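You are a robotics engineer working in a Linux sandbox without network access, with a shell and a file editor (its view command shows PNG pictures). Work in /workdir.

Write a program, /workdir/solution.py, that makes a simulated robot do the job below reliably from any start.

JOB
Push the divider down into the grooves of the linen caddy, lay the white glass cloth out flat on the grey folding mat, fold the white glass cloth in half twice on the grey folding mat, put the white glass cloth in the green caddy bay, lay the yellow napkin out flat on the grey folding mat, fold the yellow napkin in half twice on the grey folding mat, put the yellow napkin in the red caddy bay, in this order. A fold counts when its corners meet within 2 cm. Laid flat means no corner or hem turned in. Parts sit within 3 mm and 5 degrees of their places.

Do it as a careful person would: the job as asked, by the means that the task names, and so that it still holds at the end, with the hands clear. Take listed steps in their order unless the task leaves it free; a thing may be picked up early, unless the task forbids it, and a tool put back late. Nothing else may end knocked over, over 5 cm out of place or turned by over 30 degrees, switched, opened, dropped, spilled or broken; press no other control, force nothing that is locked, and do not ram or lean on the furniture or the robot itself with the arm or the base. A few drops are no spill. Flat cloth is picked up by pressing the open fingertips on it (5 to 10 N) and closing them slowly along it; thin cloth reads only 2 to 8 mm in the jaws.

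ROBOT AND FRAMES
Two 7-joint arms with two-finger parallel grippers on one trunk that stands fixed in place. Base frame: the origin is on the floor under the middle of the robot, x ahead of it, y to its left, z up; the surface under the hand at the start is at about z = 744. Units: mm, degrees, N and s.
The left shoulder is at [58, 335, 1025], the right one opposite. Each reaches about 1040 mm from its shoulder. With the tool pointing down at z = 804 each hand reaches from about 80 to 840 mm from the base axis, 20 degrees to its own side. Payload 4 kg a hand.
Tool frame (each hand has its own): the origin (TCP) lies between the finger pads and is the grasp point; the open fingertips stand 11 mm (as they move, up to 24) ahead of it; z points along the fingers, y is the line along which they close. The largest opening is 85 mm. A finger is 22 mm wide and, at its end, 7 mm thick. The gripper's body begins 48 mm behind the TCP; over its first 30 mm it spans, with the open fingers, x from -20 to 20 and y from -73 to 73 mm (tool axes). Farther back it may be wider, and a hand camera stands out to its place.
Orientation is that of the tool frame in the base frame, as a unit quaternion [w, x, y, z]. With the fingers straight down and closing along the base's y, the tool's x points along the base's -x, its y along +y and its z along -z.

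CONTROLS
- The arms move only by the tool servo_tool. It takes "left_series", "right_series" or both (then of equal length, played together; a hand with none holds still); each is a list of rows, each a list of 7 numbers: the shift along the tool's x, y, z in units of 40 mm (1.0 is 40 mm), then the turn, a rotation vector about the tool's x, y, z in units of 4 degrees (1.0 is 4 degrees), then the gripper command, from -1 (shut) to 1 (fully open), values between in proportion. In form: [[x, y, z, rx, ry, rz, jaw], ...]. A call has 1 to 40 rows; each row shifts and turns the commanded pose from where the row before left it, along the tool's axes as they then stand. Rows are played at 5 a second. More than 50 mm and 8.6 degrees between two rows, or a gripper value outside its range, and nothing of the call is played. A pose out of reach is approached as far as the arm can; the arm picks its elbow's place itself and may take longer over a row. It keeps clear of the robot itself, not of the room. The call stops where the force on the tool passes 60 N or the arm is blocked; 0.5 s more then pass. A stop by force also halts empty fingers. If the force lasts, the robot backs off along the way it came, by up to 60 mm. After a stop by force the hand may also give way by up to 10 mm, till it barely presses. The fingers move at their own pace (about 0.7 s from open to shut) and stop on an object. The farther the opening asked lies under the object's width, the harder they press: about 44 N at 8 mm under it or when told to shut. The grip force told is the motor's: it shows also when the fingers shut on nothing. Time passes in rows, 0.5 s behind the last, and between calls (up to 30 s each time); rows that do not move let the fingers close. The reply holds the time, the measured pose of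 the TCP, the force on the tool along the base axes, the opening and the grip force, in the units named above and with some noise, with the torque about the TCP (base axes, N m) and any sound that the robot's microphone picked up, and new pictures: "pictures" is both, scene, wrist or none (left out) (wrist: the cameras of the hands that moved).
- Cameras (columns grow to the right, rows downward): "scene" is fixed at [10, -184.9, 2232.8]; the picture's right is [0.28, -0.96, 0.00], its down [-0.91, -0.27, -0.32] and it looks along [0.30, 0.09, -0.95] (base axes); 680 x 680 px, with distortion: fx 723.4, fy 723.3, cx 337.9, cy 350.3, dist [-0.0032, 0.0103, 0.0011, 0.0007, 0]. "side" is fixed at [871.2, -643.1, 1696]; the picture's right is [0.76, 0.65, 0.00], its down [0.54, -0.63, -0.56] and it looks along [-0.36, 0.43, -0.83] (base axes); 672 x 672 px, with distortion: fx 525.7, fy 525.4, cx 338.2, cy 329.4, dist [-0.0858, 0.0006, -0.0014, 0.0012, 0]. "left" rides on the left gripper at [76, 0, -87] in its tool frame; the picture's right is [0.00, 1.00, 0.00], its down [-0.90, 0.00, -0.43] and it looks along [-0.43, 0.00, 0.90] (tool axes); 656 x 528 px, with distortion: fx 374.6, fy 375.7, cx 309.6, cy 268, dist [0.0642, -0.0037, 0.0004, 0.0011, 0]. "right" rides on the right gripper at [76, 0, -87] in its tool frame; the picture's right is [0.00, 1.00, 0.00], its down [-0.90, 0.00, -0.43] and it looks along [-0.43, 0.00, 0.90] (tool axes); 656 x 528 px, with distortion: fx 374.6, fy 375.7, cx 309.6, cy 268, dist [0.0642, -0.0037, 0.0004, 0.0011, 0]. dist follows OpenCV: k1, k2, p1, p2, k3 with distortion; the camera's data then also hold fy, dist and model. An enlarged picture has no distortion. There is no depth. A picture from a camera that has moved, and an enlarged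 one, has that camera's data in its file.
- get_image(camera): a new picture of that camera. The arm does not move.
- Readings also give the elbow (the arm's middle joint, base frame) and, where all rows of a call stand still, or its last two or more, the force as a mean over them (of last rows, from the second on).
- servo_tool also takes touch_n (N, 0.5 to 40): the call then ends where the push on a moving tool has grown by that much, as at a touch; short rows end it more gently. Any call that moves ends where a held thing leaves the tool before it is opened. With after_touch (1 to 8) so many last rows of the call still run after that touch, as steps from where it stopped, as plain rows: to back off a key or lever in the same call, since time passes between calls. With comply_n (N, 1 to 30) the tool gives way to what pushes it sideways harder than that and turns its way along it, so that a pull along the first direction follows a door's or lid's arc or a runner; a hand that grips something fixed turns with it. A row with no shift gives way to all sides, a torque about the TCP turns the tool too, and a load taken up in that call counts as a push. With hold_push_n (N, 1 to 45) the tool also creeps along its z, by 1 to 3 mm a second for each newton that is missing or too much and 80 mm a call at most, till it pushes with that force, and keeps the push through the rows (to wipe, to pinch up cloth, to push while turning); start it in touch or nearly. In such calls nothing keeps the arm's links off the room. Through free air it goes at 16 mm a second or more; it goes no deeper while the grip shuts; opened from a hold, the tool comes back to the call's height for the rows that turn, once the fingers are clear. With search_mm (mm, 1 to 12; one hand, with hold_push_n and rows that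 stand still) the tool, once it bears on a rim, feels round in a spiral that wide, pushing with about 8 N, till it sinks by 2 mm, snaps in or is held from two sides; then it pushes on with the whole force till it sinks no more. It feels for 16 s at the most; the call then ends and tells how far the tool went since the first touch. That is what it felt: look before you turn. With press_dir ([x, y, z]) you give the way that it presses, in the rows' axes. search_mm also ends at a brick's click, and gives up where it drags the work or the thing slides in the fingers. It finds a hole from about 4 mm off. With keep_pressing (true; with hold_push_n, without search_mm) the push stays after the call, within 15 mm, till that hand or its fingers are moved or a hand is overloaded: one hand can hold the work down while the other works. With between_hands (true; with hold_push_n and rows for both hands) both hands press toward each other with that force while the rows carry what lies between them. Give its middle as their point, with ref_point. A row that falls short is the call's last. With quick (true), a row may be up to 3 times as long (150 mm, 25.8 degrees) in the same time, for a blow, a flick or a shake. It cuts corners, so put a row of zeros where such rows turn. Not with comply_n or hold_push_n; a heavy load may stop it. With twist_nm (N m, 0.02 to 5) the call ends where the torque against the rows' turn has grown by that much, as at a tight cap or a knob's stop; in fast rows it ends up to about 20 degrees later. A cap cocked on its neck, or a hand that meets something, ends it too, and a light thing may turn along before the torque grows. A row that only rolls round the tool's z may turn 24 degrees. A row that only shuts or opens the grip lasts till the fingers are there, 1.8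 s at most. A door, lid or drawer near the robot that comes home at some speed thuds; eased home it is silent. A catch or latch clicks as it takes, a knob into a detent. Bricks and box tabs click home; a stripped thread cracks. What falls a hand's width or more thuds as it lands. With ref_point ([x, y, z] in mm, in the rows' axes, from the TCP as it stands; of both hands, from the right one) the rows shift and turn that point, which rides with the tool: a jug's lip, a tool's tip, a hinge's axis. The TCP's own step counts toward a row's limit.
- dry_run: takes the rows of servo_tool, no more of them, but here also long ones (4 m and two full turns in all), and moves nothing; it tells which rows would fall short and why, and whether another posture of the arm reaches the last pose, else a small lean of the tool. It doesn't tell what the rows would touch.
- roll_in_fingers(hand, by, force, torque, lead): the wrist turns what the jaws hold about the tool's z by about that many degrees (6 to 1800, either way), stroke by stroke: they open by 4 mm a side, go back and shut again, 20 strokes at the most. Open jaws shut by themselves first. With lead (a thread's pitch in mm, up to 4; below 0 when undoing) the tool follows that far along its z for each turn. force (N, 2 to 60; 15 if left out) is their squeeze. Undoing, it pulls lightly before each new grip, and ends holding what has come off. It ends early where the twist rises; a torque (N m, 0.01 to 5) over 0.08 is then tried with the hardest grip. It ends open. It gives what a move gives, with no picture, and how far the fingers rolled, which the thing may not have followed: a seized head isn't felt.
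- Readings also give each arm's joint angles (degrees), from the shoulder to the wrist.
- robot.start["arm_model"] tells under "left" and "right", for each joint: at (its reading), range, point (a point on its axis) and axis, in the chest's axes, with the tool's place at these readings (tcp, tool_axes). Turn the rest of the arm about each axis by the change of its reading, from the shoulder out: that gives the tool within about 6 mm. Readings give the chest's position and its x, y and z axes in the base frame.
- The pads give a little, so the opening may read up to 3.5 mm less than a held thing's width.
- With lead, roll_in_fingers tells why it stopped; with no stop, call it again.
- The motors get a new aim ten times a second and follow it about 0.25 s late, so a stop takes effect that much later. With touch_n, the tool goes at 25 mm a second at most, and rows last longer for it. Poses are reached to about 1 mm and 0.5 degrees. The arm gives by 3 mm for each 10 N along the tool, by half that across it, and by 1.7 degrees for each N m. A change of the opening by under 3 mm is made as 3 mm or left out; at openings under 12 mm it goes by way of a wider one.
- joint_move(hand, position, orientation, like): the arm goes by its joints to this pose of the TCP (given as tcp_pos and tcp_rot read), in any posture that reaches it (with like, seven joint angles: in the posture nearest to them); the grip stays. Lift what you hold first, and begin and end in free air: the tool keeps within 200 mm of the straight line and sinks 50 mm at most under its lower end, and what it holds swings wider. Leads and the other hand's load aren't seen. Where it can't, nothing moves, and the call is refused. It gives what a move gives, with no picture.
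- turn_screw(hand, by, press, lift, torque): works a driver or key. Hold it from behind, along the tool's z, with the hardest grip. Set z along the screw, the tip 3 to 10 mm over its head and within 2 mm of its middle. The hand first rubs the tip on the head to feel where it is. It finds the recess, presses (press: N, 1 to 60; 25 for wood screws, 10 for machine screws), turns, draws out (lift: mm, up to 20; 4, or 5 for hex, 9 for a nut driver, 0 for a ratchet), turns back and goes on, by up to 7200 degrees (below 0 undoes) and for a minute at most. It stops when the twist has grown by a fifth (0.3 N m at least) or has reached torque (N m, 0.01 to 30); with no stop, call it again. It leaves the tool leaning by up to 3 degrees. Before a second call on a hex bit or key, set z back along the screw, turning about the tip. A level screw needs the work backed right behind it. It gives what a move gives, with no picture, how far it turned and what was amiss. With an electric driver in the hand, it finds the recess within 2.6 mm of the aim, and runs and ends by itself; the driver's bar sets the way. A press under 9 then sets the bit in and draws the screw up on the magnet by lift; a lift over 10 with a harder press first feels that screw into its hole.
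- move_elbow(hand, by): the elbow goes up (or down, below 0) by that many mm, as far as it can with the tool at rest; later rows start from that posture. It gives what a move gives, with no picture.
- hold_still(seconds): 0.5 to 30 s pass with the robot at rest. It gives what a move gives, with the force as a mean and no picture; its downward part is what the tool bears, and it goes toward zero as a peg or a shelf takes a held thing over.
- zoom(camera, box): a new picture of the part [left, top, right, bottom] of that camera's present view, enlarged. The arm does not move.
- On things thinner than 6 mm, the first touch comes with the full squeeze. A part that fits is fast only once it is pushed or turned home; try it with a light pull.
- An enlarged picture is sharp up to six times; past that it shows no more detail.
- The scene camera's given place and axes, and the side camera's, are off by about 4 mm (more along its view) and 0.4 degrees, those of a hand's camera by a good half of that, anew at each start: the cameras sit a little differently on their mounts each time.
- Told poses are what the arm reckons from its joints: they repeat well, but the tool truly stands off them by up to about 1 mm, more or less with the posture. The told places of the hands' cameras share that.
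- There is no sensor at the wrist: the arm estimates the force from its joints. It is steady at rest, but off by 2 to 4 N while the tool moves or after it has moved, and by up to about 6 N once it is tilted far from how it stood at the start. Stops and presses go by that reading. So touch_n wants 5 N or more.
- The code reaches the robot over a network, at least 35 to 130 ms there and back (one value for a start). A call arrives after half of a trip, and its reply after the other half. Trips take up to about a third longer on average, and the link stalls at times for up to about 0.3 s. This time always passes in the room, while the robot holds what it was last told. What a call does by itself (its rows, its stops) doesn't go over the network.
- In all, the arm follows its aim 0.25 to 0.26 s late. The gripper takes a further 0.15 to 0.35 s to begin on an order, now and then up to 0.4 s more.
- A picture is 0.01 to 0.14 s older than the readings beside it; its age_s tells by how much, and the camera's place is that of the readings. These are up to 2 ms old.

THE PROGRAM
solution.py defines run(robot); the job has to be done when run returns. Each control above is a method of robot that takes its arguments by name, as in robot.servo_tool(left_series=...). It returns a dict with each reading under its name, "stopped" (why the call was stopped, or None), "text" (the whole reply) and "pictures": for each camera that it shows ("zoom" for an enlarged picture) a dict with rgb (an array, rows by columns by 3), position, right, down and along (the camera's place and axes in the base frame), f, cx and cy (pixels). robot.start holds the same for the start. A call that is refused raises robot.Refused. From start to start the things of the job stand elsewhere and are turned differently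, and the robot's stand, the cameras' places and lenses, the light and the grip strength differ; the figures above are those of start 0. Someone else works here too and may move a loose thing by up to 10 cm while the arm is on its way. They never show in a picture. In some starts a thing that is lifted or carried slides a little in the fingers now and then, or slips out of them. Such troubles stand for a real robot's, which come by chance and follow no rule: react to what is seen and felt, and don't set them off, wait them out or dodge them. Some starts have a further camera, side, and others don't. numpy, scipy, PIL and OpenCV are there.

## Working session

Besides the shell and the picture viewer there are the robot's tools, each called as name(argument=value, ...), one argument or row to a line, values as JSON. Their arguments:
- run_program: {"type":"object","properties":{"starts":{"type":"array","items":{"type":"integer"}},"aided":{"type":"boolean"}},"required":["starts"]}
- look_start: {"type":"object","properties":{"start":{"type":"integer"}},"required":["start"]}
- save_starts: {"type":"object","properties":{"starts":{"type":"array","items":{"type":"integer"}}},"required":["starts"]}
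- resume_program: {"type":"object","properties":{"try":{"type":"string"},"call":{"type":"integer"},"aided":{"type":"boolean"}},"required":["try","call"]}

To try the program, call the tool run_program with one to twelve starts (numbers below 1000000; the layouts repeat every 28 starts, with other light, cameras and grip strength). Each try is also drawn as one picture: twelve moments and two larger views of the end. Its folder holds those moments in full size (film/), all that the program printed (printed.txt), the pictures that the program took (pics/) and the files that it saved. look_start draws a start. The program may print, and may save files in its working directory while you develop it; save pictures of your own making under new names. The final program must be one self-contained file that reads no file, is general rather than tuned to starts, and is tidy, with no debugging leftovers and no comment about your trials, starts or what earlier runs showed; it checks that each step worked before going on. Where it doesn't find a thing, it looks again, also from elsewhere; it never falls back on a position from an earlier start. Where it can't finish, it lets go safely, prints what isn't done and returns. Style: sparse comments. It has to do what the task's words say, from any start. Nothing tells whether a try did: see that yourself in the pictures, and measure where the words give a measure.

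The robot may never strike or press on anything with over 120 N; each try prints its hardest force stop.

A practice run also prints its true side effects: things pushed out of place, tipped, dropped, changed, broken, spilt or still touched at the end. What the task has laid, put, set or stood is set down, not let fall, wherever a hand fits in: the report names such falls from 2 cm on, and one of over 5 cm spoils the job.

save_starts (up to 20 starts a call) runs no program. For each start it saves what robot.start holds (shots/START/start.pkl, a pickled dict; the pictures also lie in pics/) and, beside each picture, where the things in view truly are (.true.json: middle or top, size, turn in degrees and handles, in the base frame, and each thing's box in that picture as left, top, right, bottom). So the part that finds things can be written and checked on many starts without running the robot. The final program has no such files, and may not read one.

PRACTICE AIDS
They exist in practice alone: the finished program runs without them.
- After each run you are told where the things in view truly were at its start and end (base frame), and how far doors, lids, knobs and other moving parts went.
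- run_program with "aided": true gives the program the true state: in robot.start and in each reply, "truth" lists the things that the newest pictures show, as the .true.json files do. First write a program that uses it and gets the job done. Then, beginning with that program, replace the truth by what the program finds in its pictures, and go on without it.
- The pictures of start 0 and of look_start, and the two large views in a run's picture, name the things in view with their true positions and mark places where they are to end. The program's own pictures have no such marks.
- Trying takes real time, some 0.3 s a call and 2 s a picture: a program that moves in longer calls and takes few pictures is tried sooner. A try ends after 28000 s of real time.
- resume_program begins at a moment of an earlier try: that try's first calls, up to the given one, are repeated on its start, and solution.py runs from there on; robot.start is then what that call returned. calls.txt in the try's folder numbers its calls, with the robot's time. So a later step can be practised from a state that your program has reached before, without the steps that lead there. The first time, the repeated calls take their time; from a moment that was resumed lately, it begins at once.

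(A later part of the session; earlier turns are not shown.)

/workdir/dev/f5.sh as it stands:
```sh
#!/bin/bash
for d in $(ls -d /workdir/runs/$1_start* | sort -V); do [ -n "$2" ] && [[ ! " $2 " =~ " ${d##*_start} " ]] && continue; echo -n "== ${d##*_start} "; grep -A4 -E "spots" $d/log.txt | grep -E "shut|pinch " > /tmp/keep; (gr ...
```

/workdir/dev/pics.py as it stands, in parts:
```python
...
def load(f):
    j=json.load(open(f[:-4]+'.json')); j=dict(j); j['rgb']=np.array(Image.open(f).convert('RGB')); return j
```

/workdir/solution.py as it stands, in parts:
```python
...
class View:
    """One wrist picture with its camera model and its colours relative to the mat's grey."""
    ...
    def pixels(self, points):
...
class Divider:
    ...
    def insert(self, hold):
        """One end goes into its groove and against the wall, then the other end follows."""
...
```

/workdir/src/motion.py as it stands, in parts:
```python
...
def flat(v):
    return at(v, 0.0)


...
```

```bash
cd /workdir
ls runs | grep 055; python3 dev/np.py 4 400 280 055:11:-4,-3,-2,-1 055:39:-4,-3,-2,-1 055:67:-4,-3,-2,-1 055:95:-4,-3,-2,-1; dev/f5.sh 055 | head -150
```

```text
055_start11
055_start123
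055_start151
055_start179
055_start207
055_start235
055_start263
055_start291
055_start319
055_start39
055_start67
055_start95
== 11 VARIANT {}
spots gapL [11 5] gapR [1 9]  [[121 2] [-10 1]]
  pinch [(1.9 26.8) (2.4 26.2)]
 pinched in [13 15 17 18] b [-12 2 1 -9] [0 2] [-1 6]
 775 in [12 20 22 18] b [-11 2 1 -8] [0 -2] [-1 1]
 830 in [53 58 59 56] b [-5 2 2 -2] [-2 -2] [-1 0]
  hang s [-17 -4 -11 -22] b [63 59 52 44] z [35 39 32 35] [(1.9 27.1) (1.9 27.0)]
see a [6 -6 -1 1] b [9 1 -1 -9] SPREAD 18
flat? [300 107 300 250] 0.542 [96 128 126 106]
== 39 VARIANT {ew 40}
spots gapL [12 1] gapR [2 5]  [[124 2] [-7 2]]
  pinch [(1.9 22.9) (2.3 22.4)]
 pinched in [12 16 16 16] b [-13 1 2 -12] [0 2] [2 1]
 775 in [18 19 19 21] b [-6 1 3 -5] [-1 -1] [0 1]
 830 in [58 62 61 55] b [4 5 6 0] [-1 -1] [2 0]
  hang s [-15 3 -8 -19] b [58 62 48 43] z [37 45 28 33] [(1.9 23.1) (2.3 23.2)]
see a [4 -14 4 6] b [11 6 -10 -8] SPREAD 25
flat? [289 158 317 122] 0.419 [101 106 152 112]
== 67 VARIANT {ew 54 gap 0}
spots gapL [13 3] gapR [1 8]  [[121 1] [-10 0]]
  !! 120.8  4 (left hand) the held thing left the tool
  pinch [(6.8 26.8) (1.9 31.9)]
 pinched in [15 23 26 22] b [1 9 11 5] [0 6] [2 0]
 775 in [16 24 26 22] b [2 4 6 5] [1 0] [2 -2]
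 830 in [56 54 57 58] b [1 -3 -2 4] [0 -2] [1 0]
  hang s [-24 3 -11 -21] b [53 39 30 43] z [32 36 29 33] [(1.9 12.4) (1.9 31.6)]
see a [7 -10 1 1] b [12 -1 -11 0] SPREAD 24
flat? [321 131 287 254] 0.562 [112 101 97 108]
== 95 VARIANT {slide 0 e_in 12 e_lean 12 gap 0}
spots gapL [12 5] gapR [3 5]  [[121 3] [2 2]]
  pinch [(1.9 36.2) (4.8 8.8)]
 pinched in [22 16 16 23] b [-9 2 3 -9] [0 2] [0 -1]
 775 in [21 21 21 22] b [-8 0 1 -9] [1 -1] [-1 -3]
 830 in [60 57 57 57] b [0 3 4 -3] [1 -1] [0 -2]
  hang s [-28 -2 -8 -26] b [51 49 36 33] z [30 37 26 32] [(1.9 35.5) (4.8 9.0)]
see a [6 -12 3 3] b [12 4 -7 -9] SPREAD 22
flat? [346 140 269 272] 0.577 [105 110 92 107]
== 123 VARIANT {slide 0 e_in 12 e_lean 7 gap 0}
spots gapL [17 2] gapR [2 3]  [[120 3] [2 1]]
  pinch [(2.0 27.1) (2.4 26.8)]
 pinched in [17 21 19 14] b [-6 5 5 -10] [1 2] [1 3]
 775 in [20 22 20 13] b [1 3 2 -10] [0 0] [0 0]
 830 in [54 49 45 39] b [1 1 -1 -13] [1 -1] [1 0]
  hang s [-2 19 34 -6] b [67 60 8 -63] z [30 38 3 -4] [(2.0 27.0) (2.0 26.2)]
flat? [305 270 360 273] 0.943 [102 137 92 93]
== 151 VARIANT {slide 0 e_in 9 e_lean 16 gap 0 ew 40}
spots gapL [15 4] gapR [2 4]  [[122 2] [-1 0]]
  pinch [(2.0 21.8) (4.4 22.0)]
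 pinched in [15 17 19 17] b [-10 3 5 -7] [0 2] [0 6]
 775 in [19 19 22 20] b [-6 2 4 -5] [0 -1] [0 0]
 830 in [56 60 62 55] b [-2 2 4 -1] [0 1] [-1 -1]
  hang s [-18 -4 -11 -20] b [56 42 37 41] z [30 34 29 32] [(2.0 21.7) (4.4 22.5)]
see a [6 -8 0 2] b [13 -2 -7 -3] SPREAD 21
flat? [345 268 354 274] 0.971 [97 108 97 104]
spots gapL [14 2] gapR [1 2]  [[113 3] [-9 1]]
  pinch [(2.0 21.8) (2.7 22.0)]
 pinched in [19 15 13 19] b [-12 -9 -7 -5] [0 2] [2 0]
 775 in [21 20 17 19] b [-11 -6 -4 -5] [0 -1] [2 -1]
 830 in [60 58 55 57] b [-10 0 2 -4] [0 0] [1 -1]
  hang s [-20 8 -1 -15] b [46 49 44 39] z [38 42 32 32] [(2.0 21.6) (2.7 21.4)]
see a [7 -22 4 12] b [1 3 0 -4] SPREAD 37
== 179 VARIANT {}
spots gapL [14 4] gapR [1 5]  [[123 3] [-10 2]]
  pinch [(2.0 39.5) (2.0 39.9)]
 pinched in [13 13 16 16] b [-14 2 3 -10] [0 -1] [0 -1]
 775 in [16 16 18 19] b [-9 1 3 -6] [0 -2] [1 -1]
 830 in [57 55 57 57] b [-5 2 3 -2] [0 -2] [1 -2]
  hang s [-21 -4 -12 -20] b [54 50 45 38] z [33 36 30 34] [(2.0 40.1) (2.0 40.1)]
see a [5 -6 -1 2] b [7 1 -1 -7] SPREAD 15
see a [23 -39 2 14] b [6 8 -2 -12] SPREAD 63
  SHORT {right [6 -35 35]} [([394 202 836] [49 55 -20 60 17 66 -54])] REACH
see a [18 -35 3 14] b [7 7 -3 -10] SPREAD 54
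  !! 221.4  29 (right hand) the arm was blocked
  !! 223.5  8 (right hand) the arm was blocked
  !! 228.3  22 (left hand) the arm was blocked
flat? [240 139 175 125] 0.305 [110 133 162 110]
== 207 VARIANT {ew 40}
spots gapL [8 4] gapR [2 9]  [[121 4] [-12 2]]
  pinch [(1.9 26.4) (2.4 26.1)]
 pinched in [10 18 19 16] b [-10 1 3 -7] [-1 -2] [0 5]
 775 in [15 20 21 21] b [-6 1 3 -3] [-2 -2] [0 0]
 830 in [57 59 61 60] b [-1 3 5 1] [-1 -2] [0 -1]
  hang s [-11 15 8 -5] b [55 51 50 43] z [35 38 34 35] [(1.9 26.4) (1.9 26.7)]
see a [8 -7 -1 0] b [7 -1 -2 -4] SPREAD 17
flat? [321 273 359 270] 0.952 [111 118 91 104]
== 235 VARIANT {ew 54 gap 0}
spots gapL [15 3] gapR [1 8]  [[121 4] [-10 3]]
  pinch [(1.9 35.2) (2.3 35.7)]
 pinched in [25 22 27 37] b [3 8 10 8] [1 0] [0 1]
 775 in [27 28 33 39] b [4 11 13 9] [1 0] [-2 -2]
 830 in [66 67 72 77] b [7 16 18 11] [1 -1] [1 -1]
  hang s [-39 3 -8 -29] b [65 68 64 49] z [46 50 46 53] [(1.9 36.4) (2.3 35.5)]
see a [8 -5 0 -3] b [9 0 -1 -8] SPREAD 20
flat? [326 280 356 269] 0.952 [103 111 96 98]
== 263 VARIANT {slide 0 e_in 12 e_lean 12 gap 0}
spots gapL [16 2] gapR [1 2]  [[120 5] [1 4]]
  pinch [(2.0 43.7) (3.6 43.4)]
 pinched in [17 22 22 19] b [-4 5 7 -1] [1 6] [-1 7]
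 775 in [22 22 22 23] b [-1 5 7 1] [0 -2] [0 0]
 830 in [60 60 58 59] b [4 3 5 5] [0 -1] [-1 -2]
  hang s [-18 1 -5 -15] b [57 58 49 46] z [31 39 29 32] [(2.0 43.8) (3.2 44.0)]
see a [8 -13 1 4] b [9 5 -8 -6] SPREAD 21
  !! 215.5  4 (left hand) the held thing left the tool
flat? [20 276 111 314] 0.309 [128 114 121 105]
== 291 VARIANT {slide 0 e_in 12 e_lean 7 gap 0}
spots gapL [11 4] gapR [1 4]  [[122 2] [2 0]]
  pinch [(2.1 25.1) (4.0 3.1)]
 pinched in [14 19 18 17] b [-5 3 2 -5] [-1 0] [0 0]
 775 in [19 20 20 19] b [-3 3 1 -5] [0 -1] [-1 -1]
 830 in [55 56 55 54] b [-4 -1 -2 -6] [-1 -2] [0 -2]
  hang s [-26 5 -3 -18] b [53 50 37 36] z [32 37 24 33] [(2.1 24.5) (2.7 24.6)]
see a [7 -12 4 2] b [12 5 -11 -6] SPREAD 23
flat? [332 139 262 268] 0.559 [106 119 95 104]
== 319 VARIANT {slide 0 e_in 9 e_lean 16 gap 0 ew 40}
spots gapL [13 2] gapR [0 3]  [[122 3] [0 1]]
  pinch [(2.2 27.4) (4.0 28.0)]
 pinched in [17 15 15 18] b [-1 -3 -2 1] [-2 0] [1 3]
 775 in [20 20 20 20] b [2 -2 -1 2] [0 -1] [1 1]
 830 in [58 61 60 57] b [7 -1 -1 7] [-1 0] [2 -1]
  hang s [-7 13 10 -5] b [60 49 41 47] z [32 37 30 33] [(2.2 28.1) (4.0 27.4)]
see a [7 -11 1 3] b [13 -3 -10 1] SPREAD 24
flat? [347 268 360 271] 0.966 [97 107 99 105]
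spots gapL [45 -7] gapR [0 -4]  [[116 8] [-4 12]]
  pinch [(4.7 3.9) (2.2 28.1)]
 pinched in [28 16 5 9] b [13 3 -2 -4] [-1 2] [6 4]
 775 in [28 17 5 12] b [13 2 -4 -3] [-1 0] [3 0]
 830 in [59 55 42 42] b [9 -3 -7 -9] [-2 0] [1 -2]
  hang s [-6 -2 4 13] b [76 62 2 -19] z [25 52 4 0] [(4.3 3.2) (2.2 27.6)]
```

View /workdir/pics/m.png

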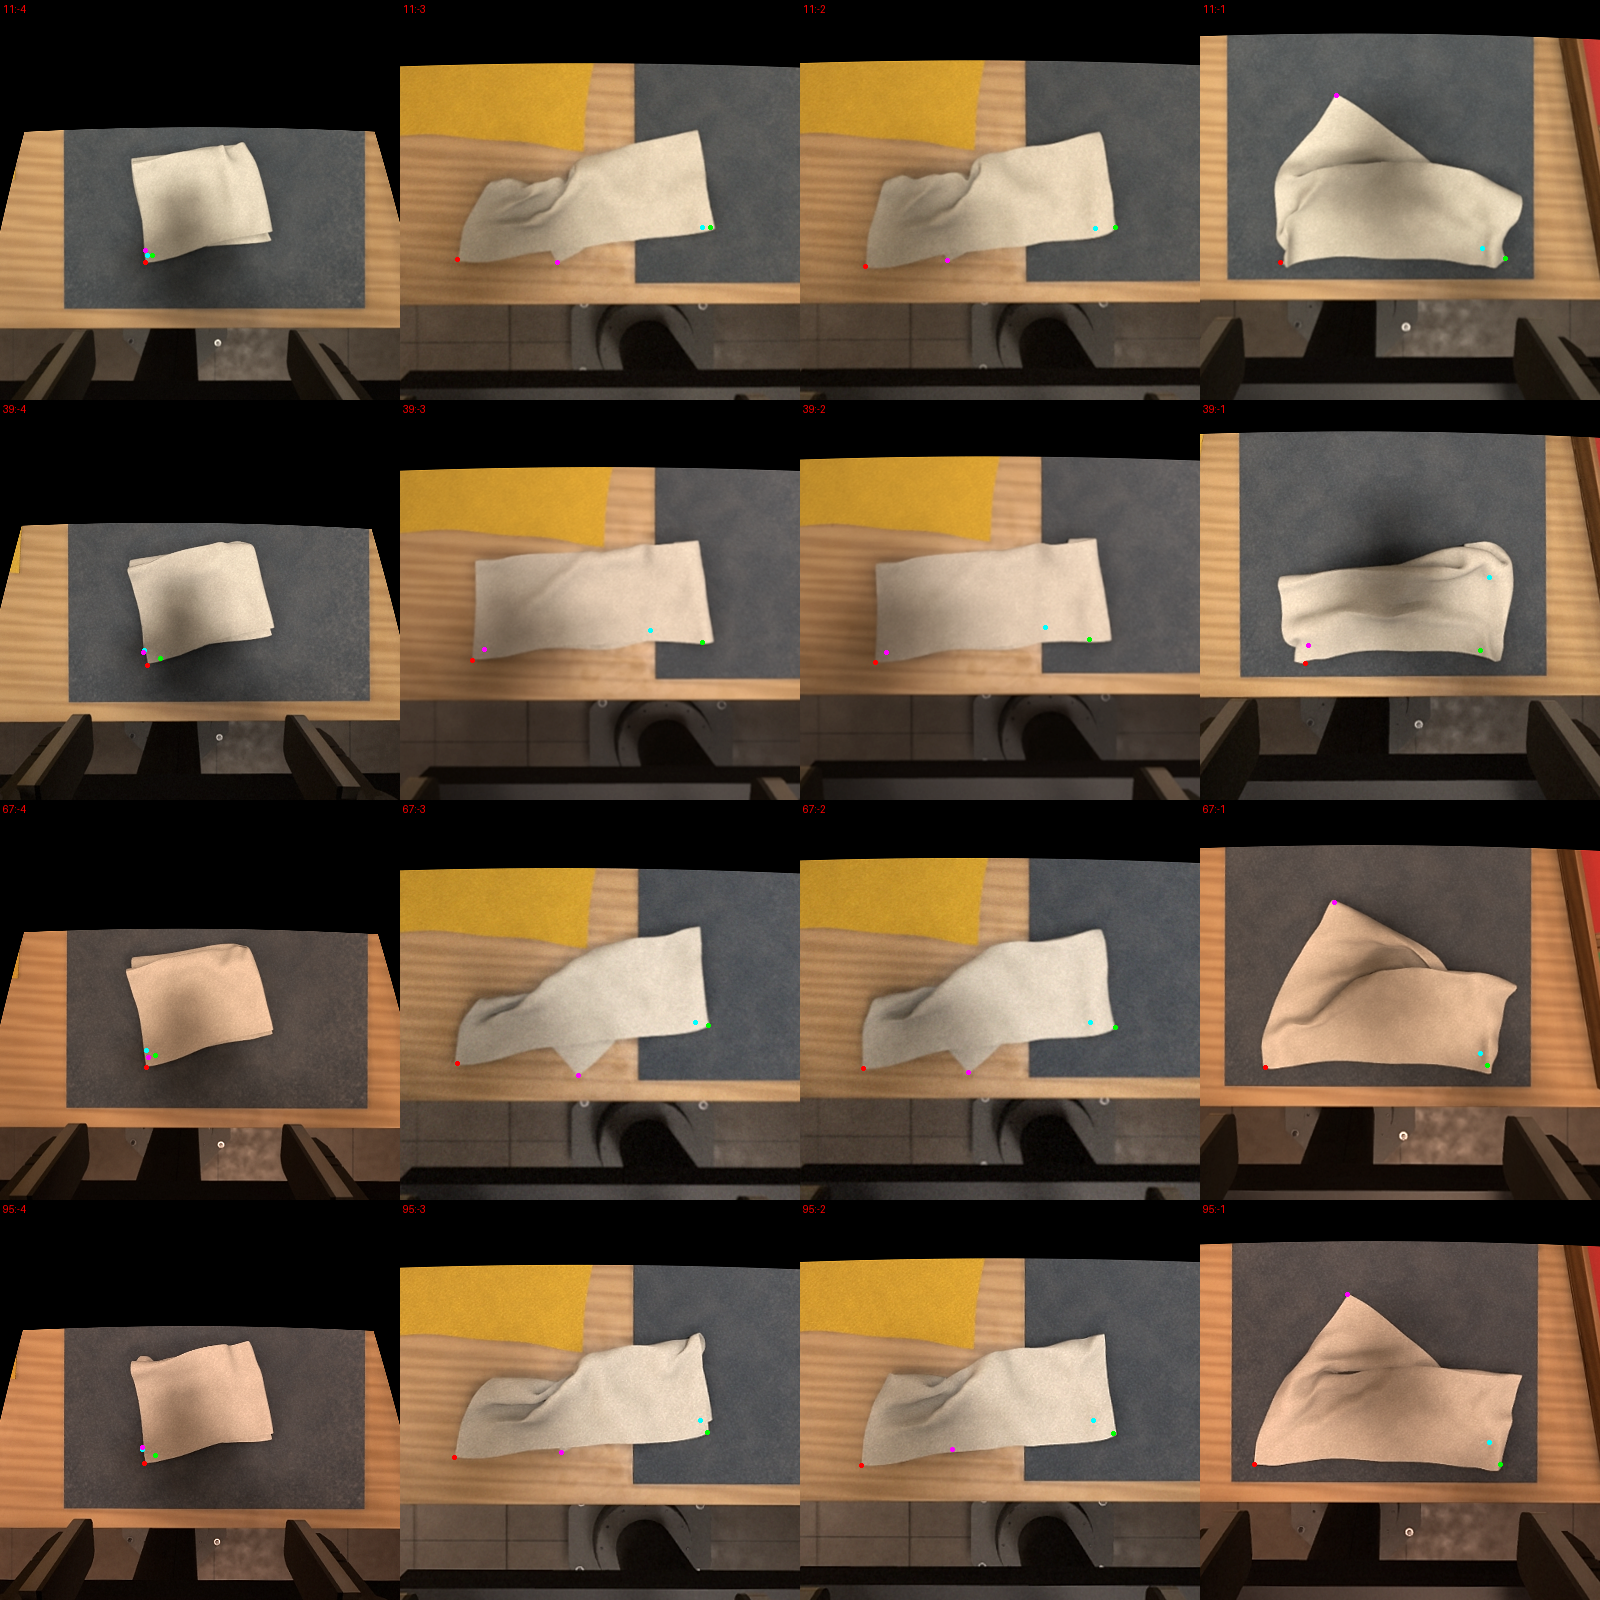

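```bash
cd /workdir && for s in 11 39 67 95 123 151 207 235 263 291 319; do echo -n "$s: "; sed -n '/REDO/,$p' runs/055_start$s/log.txt | grep -E "shut|pinch|hang" | head -3 | sed 's/^\[[0-9]*\]//' | tr -d '\n,' ; echo; done; for e in e43 e45 e46 e48; do echo "--- $e"; cat dev/$e.py | head -40; done; python3 dev/np.py 4 400 260 055:151:-4,-3,-2,-1 055:319:-4,-3,-2,-1 055:123:-4,-3,-2,-1 055:207:-4,-3,-2,-1
```

```text
11:    shut [(3.5 5.0) (8.1 26.3)]   pinch [(2.4 26.5) (8.1 25.7)]   hang [(2.4 26.7) (5.1 18.2)] [[-11 133 265] [-9 -140 276] [-2 -134 270] [-32 87 85]]
39:    shut [(5.3 4.7) (7.2 11.1)]   pinch [(4.6 3.0) (6.5 9.7)]   hang [(3.4 22.9) (6.5 9.4)] [[-18 124 267] [-20 -132 260] [-36 -124 232] [-8 124 287]]
67:    shut [(2.8 8.3) (5.3 8.7)]   pinch [(2.5 31.8) (4.7 8.2)]   hang [(2.5 31.5) (4.7 6.8)] [[-15 142 273] [-13 -134 281] [8 -133 287] [-30 85 89]]
95:    shut [(2.9 10.4) (4.1 35.5)]   pinch [(2.4 35.3) (4.1 35.3)]   hang [(2.4 36.0) (3.6 36.0)] [[-12 133 264] [-16 -134 289] [12 -133 301] [-25 68 91]]
123:    shut [(4.4 7.4) (3.2 27.1)]   pinch [(2.4 27.1) (3.2 26.8)]   hang [(2.4 26.8) (2.4 27.0)] [[-14 136 251] [8 -139 270] [39 -155 67] [41 172 76]]
151:    shut [(4.8 5.5) (2.7 10.5)]   pinch [(2.4 21.3) (2.4 21.8)]   hang [(2.4 22.0) (2.4 22.3)] [[-11 135 263] [-10 -140 272] [64 -158 78] [31 165 69]]
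207:    shut [(2.9 7.0) (9.6 25.9)]   pinch [(2.4 26.6) (9.6 25.7)]   hang [(2.4 27.1) (8.8 23.4)] [[-14 144 274] [-6 -133 277] [7 -177 84] [25 169 74]]
235:    shut [(2.7 7.7) (7.2 19.2)]   pinch [(2.3 35.5) (7.2 19.7)]   hang [(2.3 35.6) (3.0 5.4)] [[-14 150 259] [-9 -136 269] [39 -155 72] [28 169 85]]
263:    shut [(7.6 15.8) (7.2 39.1)]   pinch [(7.6 15.8) (7.2 39.1)]   hang [(7.6 15.7) (6.8 36.8)] [[-1 139 263] [-3 -121 281] [14 -126 256] [-19 58 111]]
291:    shut [(2.7 24.7) (8.8 23.4)]   pinch [(2.7 24.7) (8.8 23.4)]   hang [(2.3 24.5) (7.6 20.6)] [[-17 144 274] [-14 -133 287] [9 -128 276] [-4 83 84]]
319:    shut [(3.2 4.3) (3.2 5.0)]   pinch [(2.5 27.3) (2.5 28.0)]   hang [(2.5 27.8) (2.5 28.1)] [[-15 133 266] [-11 -141 269] [35 -175 71] [22 170 77]]
--- e43

def run(robot):
    room = Room(robot); room.get_bearings(); n = startno() // 28
    c = Cloth(room, 'white', 280, 360, 'green'); c.pin = [(23, 1, 12), (0, 0, 24)][n % 2]; log('VARIANT', c.pin)
    c.see(560, TABLE + 2); c.fold()
--- e45

VS = [dict(), dict(s_in=5), dict(cut=0), dict(slide=0, e_in=4)]
def run(robot):
    room = Room(robot); room.get_bearings(); n = startno() // 28
    c = Cloth(room, 'white', 280, 360, 'green'); c.V = VS[n % 4]; log('VARIANT', c.V)
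    c.see(560, TABLE + 2); c.fold()
--- e46

def run(robot):
    room = Room(robot); room.get_bearings(); n = [12, 14, 16, 18, 3, 6].index(startno() % 28)
    for k, args in enumerate((('white', 280, 360, 'green'), ('yellow', 302, 299, 'red'))):
        c = Cloth(room, *args)
        c.V = dict(gap=(4, 7)[(n + k) % 2], still=n >= 3)
        c.scoop = [(22, 30, 8, 0, 8), (22, 30, 10, 0, 18), (24, 34, 10, 8, 18)][(n + k) % 3]
        log('VARIANT', c.colour, c.V, c.scoop)
        try:
            c.lay(); c.fold(); c.put_away()
        except Trouble as t: log('TROUBLE', t); return
--- e48

def shots(c, tag):
    import pickle
    C = corners(c.arms, c.colour); u = left_of(c.way); p = C.mean(0); d = unit(c.way + u); b = c.arms
    c.room.park('right')
    frame = upright(325); eye = at(p - d * 120, 745 + 230)
    place = eye - frame @ CAMERA
    if b.out_of_reach('left', place, frame, 3): log('shot out of reach', I(place))
    b.travel({'left': (place, frame, OPEN)}, pictures='wrist'); v = c.eyes.view('left')
    px = v.pixels(at(p + d * 45, 750)); r = 150
    zr = b.robot.zoom(camera='left', box=[int(max(0, px[0] - r)), int(max(0, px[1] - r * .8)), int(min(655, px[0] + r)), int(min(527, px[1] + r * .8))])
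    pickle.dump(dict(C=C, way=c.way, picture=dict(v.picture), zoom=dict(zr['pictures']['zoom']), mount=c.eyes.mount['left'], grey=v.grey), open('close_%s_%s%d.pkl' % (c.colour, tag, b.now['clock']), 'wb'))
    c.room.park('left')

def square_up(c):
    v = c.way; u = left_of(v); M = np.array([-v, -u]).T; b = c.arms; W = c.depth / 2
    shots(c, 'fold')
    for k in range(2):
        C = corners(b, c.colour); G = (C - C.mean(0)) @ M
        if max(norm(p - q) for p in C for q in C) > 60: break
        fan = (G[0, 1] + G[3, 1] - G[1, 1] - G[2, 1]) / 2; top = G[0, 1] - G[1:, 1].mean() + 3
        if G[3, 1] - G[2, 1] > 6 and fan > 6: spot, by = (28, W - 42), -min(fan, 20)
        elif fan < -6 and top < 0: spot, by = (28, W - 29), min(-fan, -top, 20)
        elif abs(top) > 4: spot, by = (28, 55), -np.clip(top, -15, 15)
        else: break
        log('NUDGE', spot, round(by))
        b.drag('right', at(C[0] + v * spot[0] + u * spot[1], 751), -u * by, 5, 3)
        c.see(350, MAT_TOP + 7)
    C = corners(b, c.colour); c.tries += 1
    ok = max(norm(p - q) for p in C for q in C) < 20 and not (c.force and c.tries == 1)
    if not ok and c.tries == 1: log('REDO')
    return ok or c.tries > 1
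Cloth.square_up = square_up

STARTS = [1, 2, 4, 8, 23, 25, 5, 7, 9, 10, 13, 15]
def run(robot):
    room = Room(robot); room.get_bearings(); n = STARTS.index(startno() % 28)
    try:
        if n < 6: Divider(room).fit()
        for k, args in enumerate((('white', 280, 360, 'green'), ('yellow', 302, 299, 'red'))):
```

View /workdir/pics/m.png

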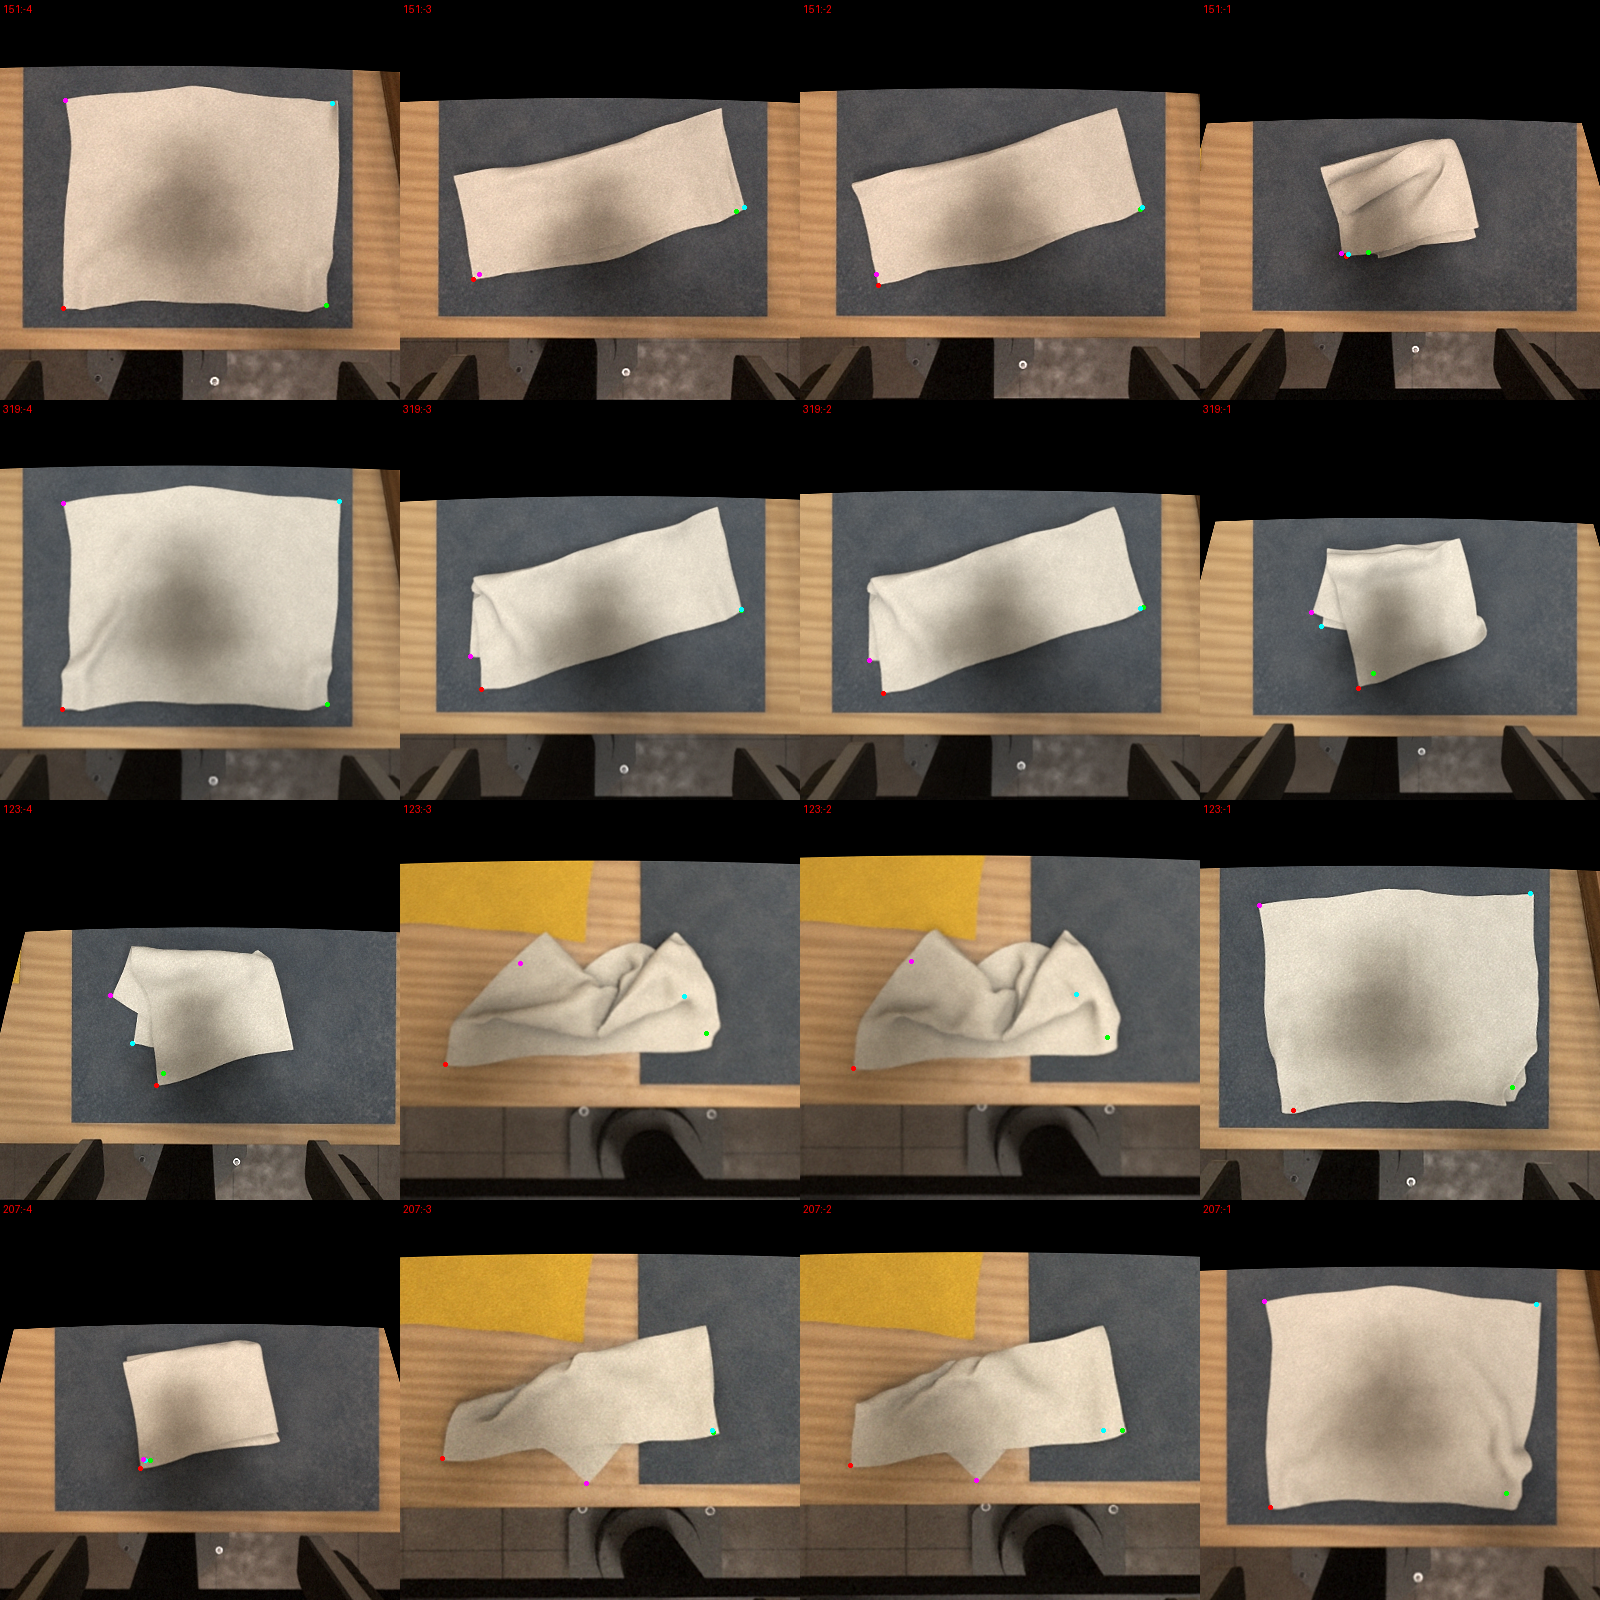

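```bash
cd /workdir && for r in 049 050 051 052 053 054 055; do for d in $(ls -d runs/${r}_start* | sort -V); do awk -v d=${d##*/} '/ hang \[\(/ {h=$0} /pinch \[/ {p=$0} / see gapL/ && h!="" {print d, $2, $5,$6,$8,$9, "len", $11,$12, "|", substr(p, index(p,"pinch")+6); h=""}' $d/log.txt; done; done | tr -d '[],()' | awk '{printf "%s; ", $0; if (NR%2==0) print ""}' | sed 's/_start/:/g; s/white/w/g; s/yellow/y/g'
```

```text
049:11 w 6 10 1 8 len 362 360 | 2.7 11.3 742 3.2 5.3 741; 049:39 w 6 11 3 10 len 362 361 | 2.3 22.9 741 3.0 3.7 742; 
049:67 w 6 10 1 8 len 362 361 | 3.1 4.5 742 2.8 7.1 742; 049:95 w 7 11 3 10 len 361 360 | 2.9 8.5 741 2.9 6.7 742; 
049:123 w 4 11 3 8 len 362 359 | 4.0 5.6 742 2.8 7.3 742; 049:151 w 5 12 3 9 len 362 360 | 2.7 5.6 742 3.2 5.6 742; 
049:179 w 6 10 2 9 len 363 362 | 3.1 5.9 742 2.8 8.8 742; 049:207 w 11 10 4 9 len 361 360 | 4.3 5.3 742 2.9 6.7 742; 
049:235 w 6 12 5 11 len 361 361 | 2.7 7.1 742 2.7 11.5 742; 049:263 w 6 10 3 8 len 362 360 | 2.3 43.6 742 2.9 5.1 740; 
049:291 w 5 12 4 10 len 361 360 | 2.7 8.1 741 2.3 24.2 742; 049:319 w 4 10 4 9 len 362 361 | 3.2 3.4 742 3.2 4.6 742; 
050:11 w 6 11 4 9 len 361 360 | 3.2 8.1 741 2.7 9.9 741; 050:39 w 7 10 3 10 len 361 361 | 2.3 22.9 741 3.0 3.8 742; 
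050:67 w 5 11 3 10 len 362 362 | 2.8 7.1 742 4.0 5.0 742; 050:95 w 5 9 1 9 len 362 362 | 2.9 6.7 742 2.4 14.7 742; 
050:123 w 5 10 4 10 len 361 361 | 2.8 8.7 742 4.0 6.7 742; 050:151 w 3 11 3 9 len 362 359 | 4.1 4.6 742 3.6 6.0 742; 
050:179 w 4 9 2 10 len 361 361 | 2.8 8.0 742 2.5 12.0 742; 050:207 w 4 11 5 10 len 361 360 | 4.0 5.5 742 4.0 4.5 742; 
050:235 w 5 11 3 11 len 362 361 | 2.7 11.6 742 2.7 7.2 742; 050:263 w 4 11 6 10 len 361 359 | 2.9 5.6 741 2.9 10.8 740; 
050:291 w 5 14 5 12 len 362 360 | 2.7 8.2 742 5.2 6.2 742; 050:319 w 5 10 3 8 len 362 360 | 2.9 5.3 742 3.6 5.6 741; 
051:11 w 5 12 3 10 len 361 359 | 3.5 6.8 742 2.7 6.4 741; 051:39 w 5 10 4 10 len 362 361 | 3.0 3.3 741 4.2 2.5 742; 
051:67 w 3 13 4 11 len 362 360 | 2.8 5.5 742 2.5 31.6 742; 051:95 w 5 12 4 10 len 362 360 | 2.9 8.1 741 2.9 10.4 741; 
051:123 w 7 11 3 10 len 361 360 | 2.8 6.5 742 2.8 4.9 742; 051:151 w 6 11 3 9 len 362 360 | 3.2 5.9 742 3.2 4.6 742; 
051:179 w 6 11 3 9 len 362 360 | 2.8 6.1 742 2.8 8.0 742; 051:207 w 6 11 4 10 len 361 360 | 4.0 5.4 741 3.6 4.5 742; 
051:235 w 6 12 5 10 len 361 360 | 2.7 6.6 742 2.3 15.0 742; 051:263 w 5 10 5 9 len 361 360 | 2.3 43.7 741 2.9 11.2 740; 
051:291 w 5 12 6 11 len 361 360 | 2.7 7.5 741 4.8 6.5 742; 051:319 w 6 11 3 9 len 361 360 | 3.2 4.3 742 2.9 6.1 742; 
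052:3 w -4 4 4 11 len 353 360 | 2.6 7.7 746 2.6 5.4 746; 052:3 y 9 0 4 6 len 297 303 | 2.0 35.8 745 2.6 5.5 745; 
052:6 w -1 12 4 14 len 354 356 | 2.4 26.3 745 3.6 2.9 746; 052:6 y 12 2 4 8 len 295 302 | 4.3 2.8 745 3.6 2.9 745; 
052:12 w 6 9 3 12 len 356 360 | 2.8 7.9 746 2.8 7.6 746; 052:12 y -1 6 3 10 len 298 302 | 3.2 6.7 745 2.8 5.4 745; 
052:14 w 6 11 3 15 len 355 359 | 3.1 5.5 746 2.7 6.2 746; 052:14 y 10 2 1 6 len 299 303 | 2.7 3.9 745 2.7 5.6 745; 
052:16 w 2 6 7 14 len 352 360 | 2.7 6.7 746 2.3 30.7 746; 052:16 y 6 3 2 6 len 300 302 | 2.3 4.7 745 2.3 5.1 745; 
052:18 w 3 5 3 14 len 351 360 | 3.2 8.2 746 2.8 7.8 746; 052:18 y 5 2 -1 6 len 298 302 | 2.5 8.8 746 2.5 4.8 745; 
054:2 w 1 4 2 12 len 353 360 | 2.3 43.8 2.3 18.3; 054:2 y 11 7 5 6 len 303 302 | 2.1 43.8 2.1 43.7; 
054:4 w 4 3 2 11 len 353 360 | 2.4 43.1 2.4 18.8; 054:4 y 5 0 5 8 len 296 303 | 2.0 42.8 1.5 42.7; 
054:4 y 11 3 -2 7 len 295 299 | 2.0 43.0 2.0 42.5; 054:5 w 2 8 6 13 len 355 360 | 2.4 41.8 2.4 41.6; 
054:7 w 4 7 2 12 len 354 359 | 2.3 24.1 2.3 24.8; 054:8 w 7 9 5 14 len 354 359 | 2.4 20.3 2.4 21.0; 
054:9 w 2 6 6 13 len 354 361 | 2.5 21.6 2.5 22.0; 054:9 w -8 14 -13 1 len 226 212 | 3.6 21.5 9.2 21.4; 
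054:10 w 3 6 6 13 len 354 361 | 2.3 26.8 2.3 26.8; 054:10 w 6 23 -63 -12 len 146 112 | 7.2 13.6 12.4 25.2; 
054:13 w -5 6 5 14 len 353 361 | 2.5 42.6 2.5 42.5; 054:13 w -7 6 63 77 len 144 214 | 7.6 32.4 2.1 43.0; 
054:13 w -52 35 96 57 len 303 325 | 5.1 26.0 6.1 16.2; 054:15 w 2 4 3 12 len 352 360 | 2.4 39.2 2.4 38.5; 
054:23 w 9 8 1 11 len 354 357 | 2.4 20.8 2.4 20.7; 054:25 w -5 11 3 15 len 357 360 | 2.5 29.7 2.5 24.5; 
055:11 w 6 11 3 10 len 362 361 | 2.4 27.8 2.4 26.9; 055:39 w 4 11 6 9 len 362 359 | 1.9 22.5 2.3 22.8; 
055:39 w 24 11 98 35 len 246 270 | 4.6 3.0 6.5 9.7; 055:67 w 5 12 4 10 len 362 360 | 2.5 32.2 2.5 32.1; 
055:95 w 5 10 5 9 len 362 361 | 2.4 36.3 2.4 15.1; 055:123 w 7 10 4 8 len 362 360 | 2.4 26.9 2.4 26.9; 
055:151 w 6 11 5 10 len 361 361 | 2.4 22.0 2.4 21.9; 055:151 w 4 8 2 11 len 353 356 | 2.4 22.4 2.4 21.4; 
055:179 w 6 12 4 9 len 361 358 | 2.5 40.0 2.5 39.4; 055:179 w 13 25 15 -11 len 201 165 | 4.5 39.0 2.8 40.0; 
055:207 w 1 13 4 11 len 362 361 | 2.4 26.2 2.4 27.3; 055:235 w 6 11 4 10 len 361 361 | 2.3 35.9 2.3 35.9; 
055:263 w 7 10 4 9 len 362 361 | 2.3 43.5 2.3 43.5; 055:291 w 4 11 4 10 len 362 361 | 2.3 24.1 2.3 24.2; 
055:319 w 5 9 3 9 len 362 361 | 2.5 27.8 2.5 27.6; 055:319 w 44 -5 1 0 len 353 358 | 1.4 27.6 2.5 28.2; 
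```

```bash
cd /workdir && cat dev/cp.py; ls runs/054_start*/close_* | head -30; ls runs/045_start*/close_* runs/046_start*/close_* runs/047_start*/close_* 2>/dev/null | wc -l
```

```text
# cp.py COLS SIZE half files... rectified close-ups (zoom if present) in packet frame: a up, b left
import sys,glob,pickle; sys.path.insert(0,'/workdir')
from solution import *
from PIL import Image, ImageDraw
cols,size,half=int(sys.argv[1]),int(sys.argv[2]),float(sys.argv[3]); tiles=[]
for f in sys.argv[4:]:
    n=pickle.load(open(f,'rb')); pic=n.get('zoom') or n['picture']
    v=View(pic,n['mount'],n['grey']); C=n['C']; way=n['way']; c=C.mean(0)+way*half*.3+left_of(way)*half*.3
    st=2*half/size; G=grid(c,(half,half),c[2]+1,st,-way)[::-1,::-1]
    px=v.pixels(G).astype(np.float32); im=cv2.remap(np.asarray(pic['rgb']),px[...,0],px[...,1],cv2.INTER_CUBIC).astype(float)
    im=np.clip(im*245/max(1,np.percentile(im,99.5)),0,255).astype(np.uint8)
    I_=Image.fromarray(im[:size,:size]); d=ImageDraw.Draw(I_)
    for k,p in enumerate(C):
        x,y=(half-(p-c)@left_of(-way))/st,(half-(p-c)@-way)/st; d.ellipse([x-2,y-2,x+2,y+2],fill=['red','lime','cyan','magenta'][k])
    d.text((3,3),f[5:],fill='red'); tiles.append(I_)
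M=Image.new('RGB',(cols*size,-(-len(tiles)//cols)*size))
for k,t in enumerate(tiles): M.paste(t,(k%cols*size,k//cols*size))
M.save('/workdir/pics/m.png')
runs/054_start10/close_white_fold232.pkl
runs/054_start13/close_white_fold221.pkl
runs/054_start2/close_white_fold279.pkl
runs/054_start23/close_white_fold325.pkl
runs/054_start25/close_white_fold264.pkl
runs/054_start4/close_white_fold405.pkl
runs/054_start4/close_yellow_fold633.pkl
runs/054_start4/close_yellow_fold860.pkl
runs/054_start5/close_white_fold227.pkl
runs/054_start7/close_white_fold218.pkl
runs/054_start8/close_white_fold272.pkl
runs/054_start9/close_white_fold220.pkl
26
```

```bash
cd /workdir && cat > /tmp/v.py <<'E'
import sys,glob,pickle; sys.path.insert(0,'/workdir')
from solution import *
from PIL import Image, ImageDraw
fs=sorted(glob.glob('/workdir/runs/054_start*/close_*'))
M=Image.new('RGB',(4*490,3*394))
for k,f in enumerate(fs):
    n=pickle.load(open(f,'rb')); pic=n['zoom']; v=View(pic,n['mount'],n['grey']); im=np.asarray(pic['rgb']).astype(float)
    I_=Image.fromarray(np.clip(im*245/np.percentile(im,99.5),0,255).astype(np.uint8)); d=ImageDraw.Draw(I_)
    for j,p in enumerate(n['C']):
        x,y=v.pixels(p); d.ellipse([x-2,y-2,x+2,y+2],fill=['red','lime','cyan','magenta'][j])
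    d.text((3,3),f[14:],fill='red'); M.paste(I_.resize((490,394)),(k%4*490,k//4*394))
print(im.shape); M.save('/workdir/pics/m.png')
E
python3 /tmp/v.py
```

```text
(527, 656, 3)
```

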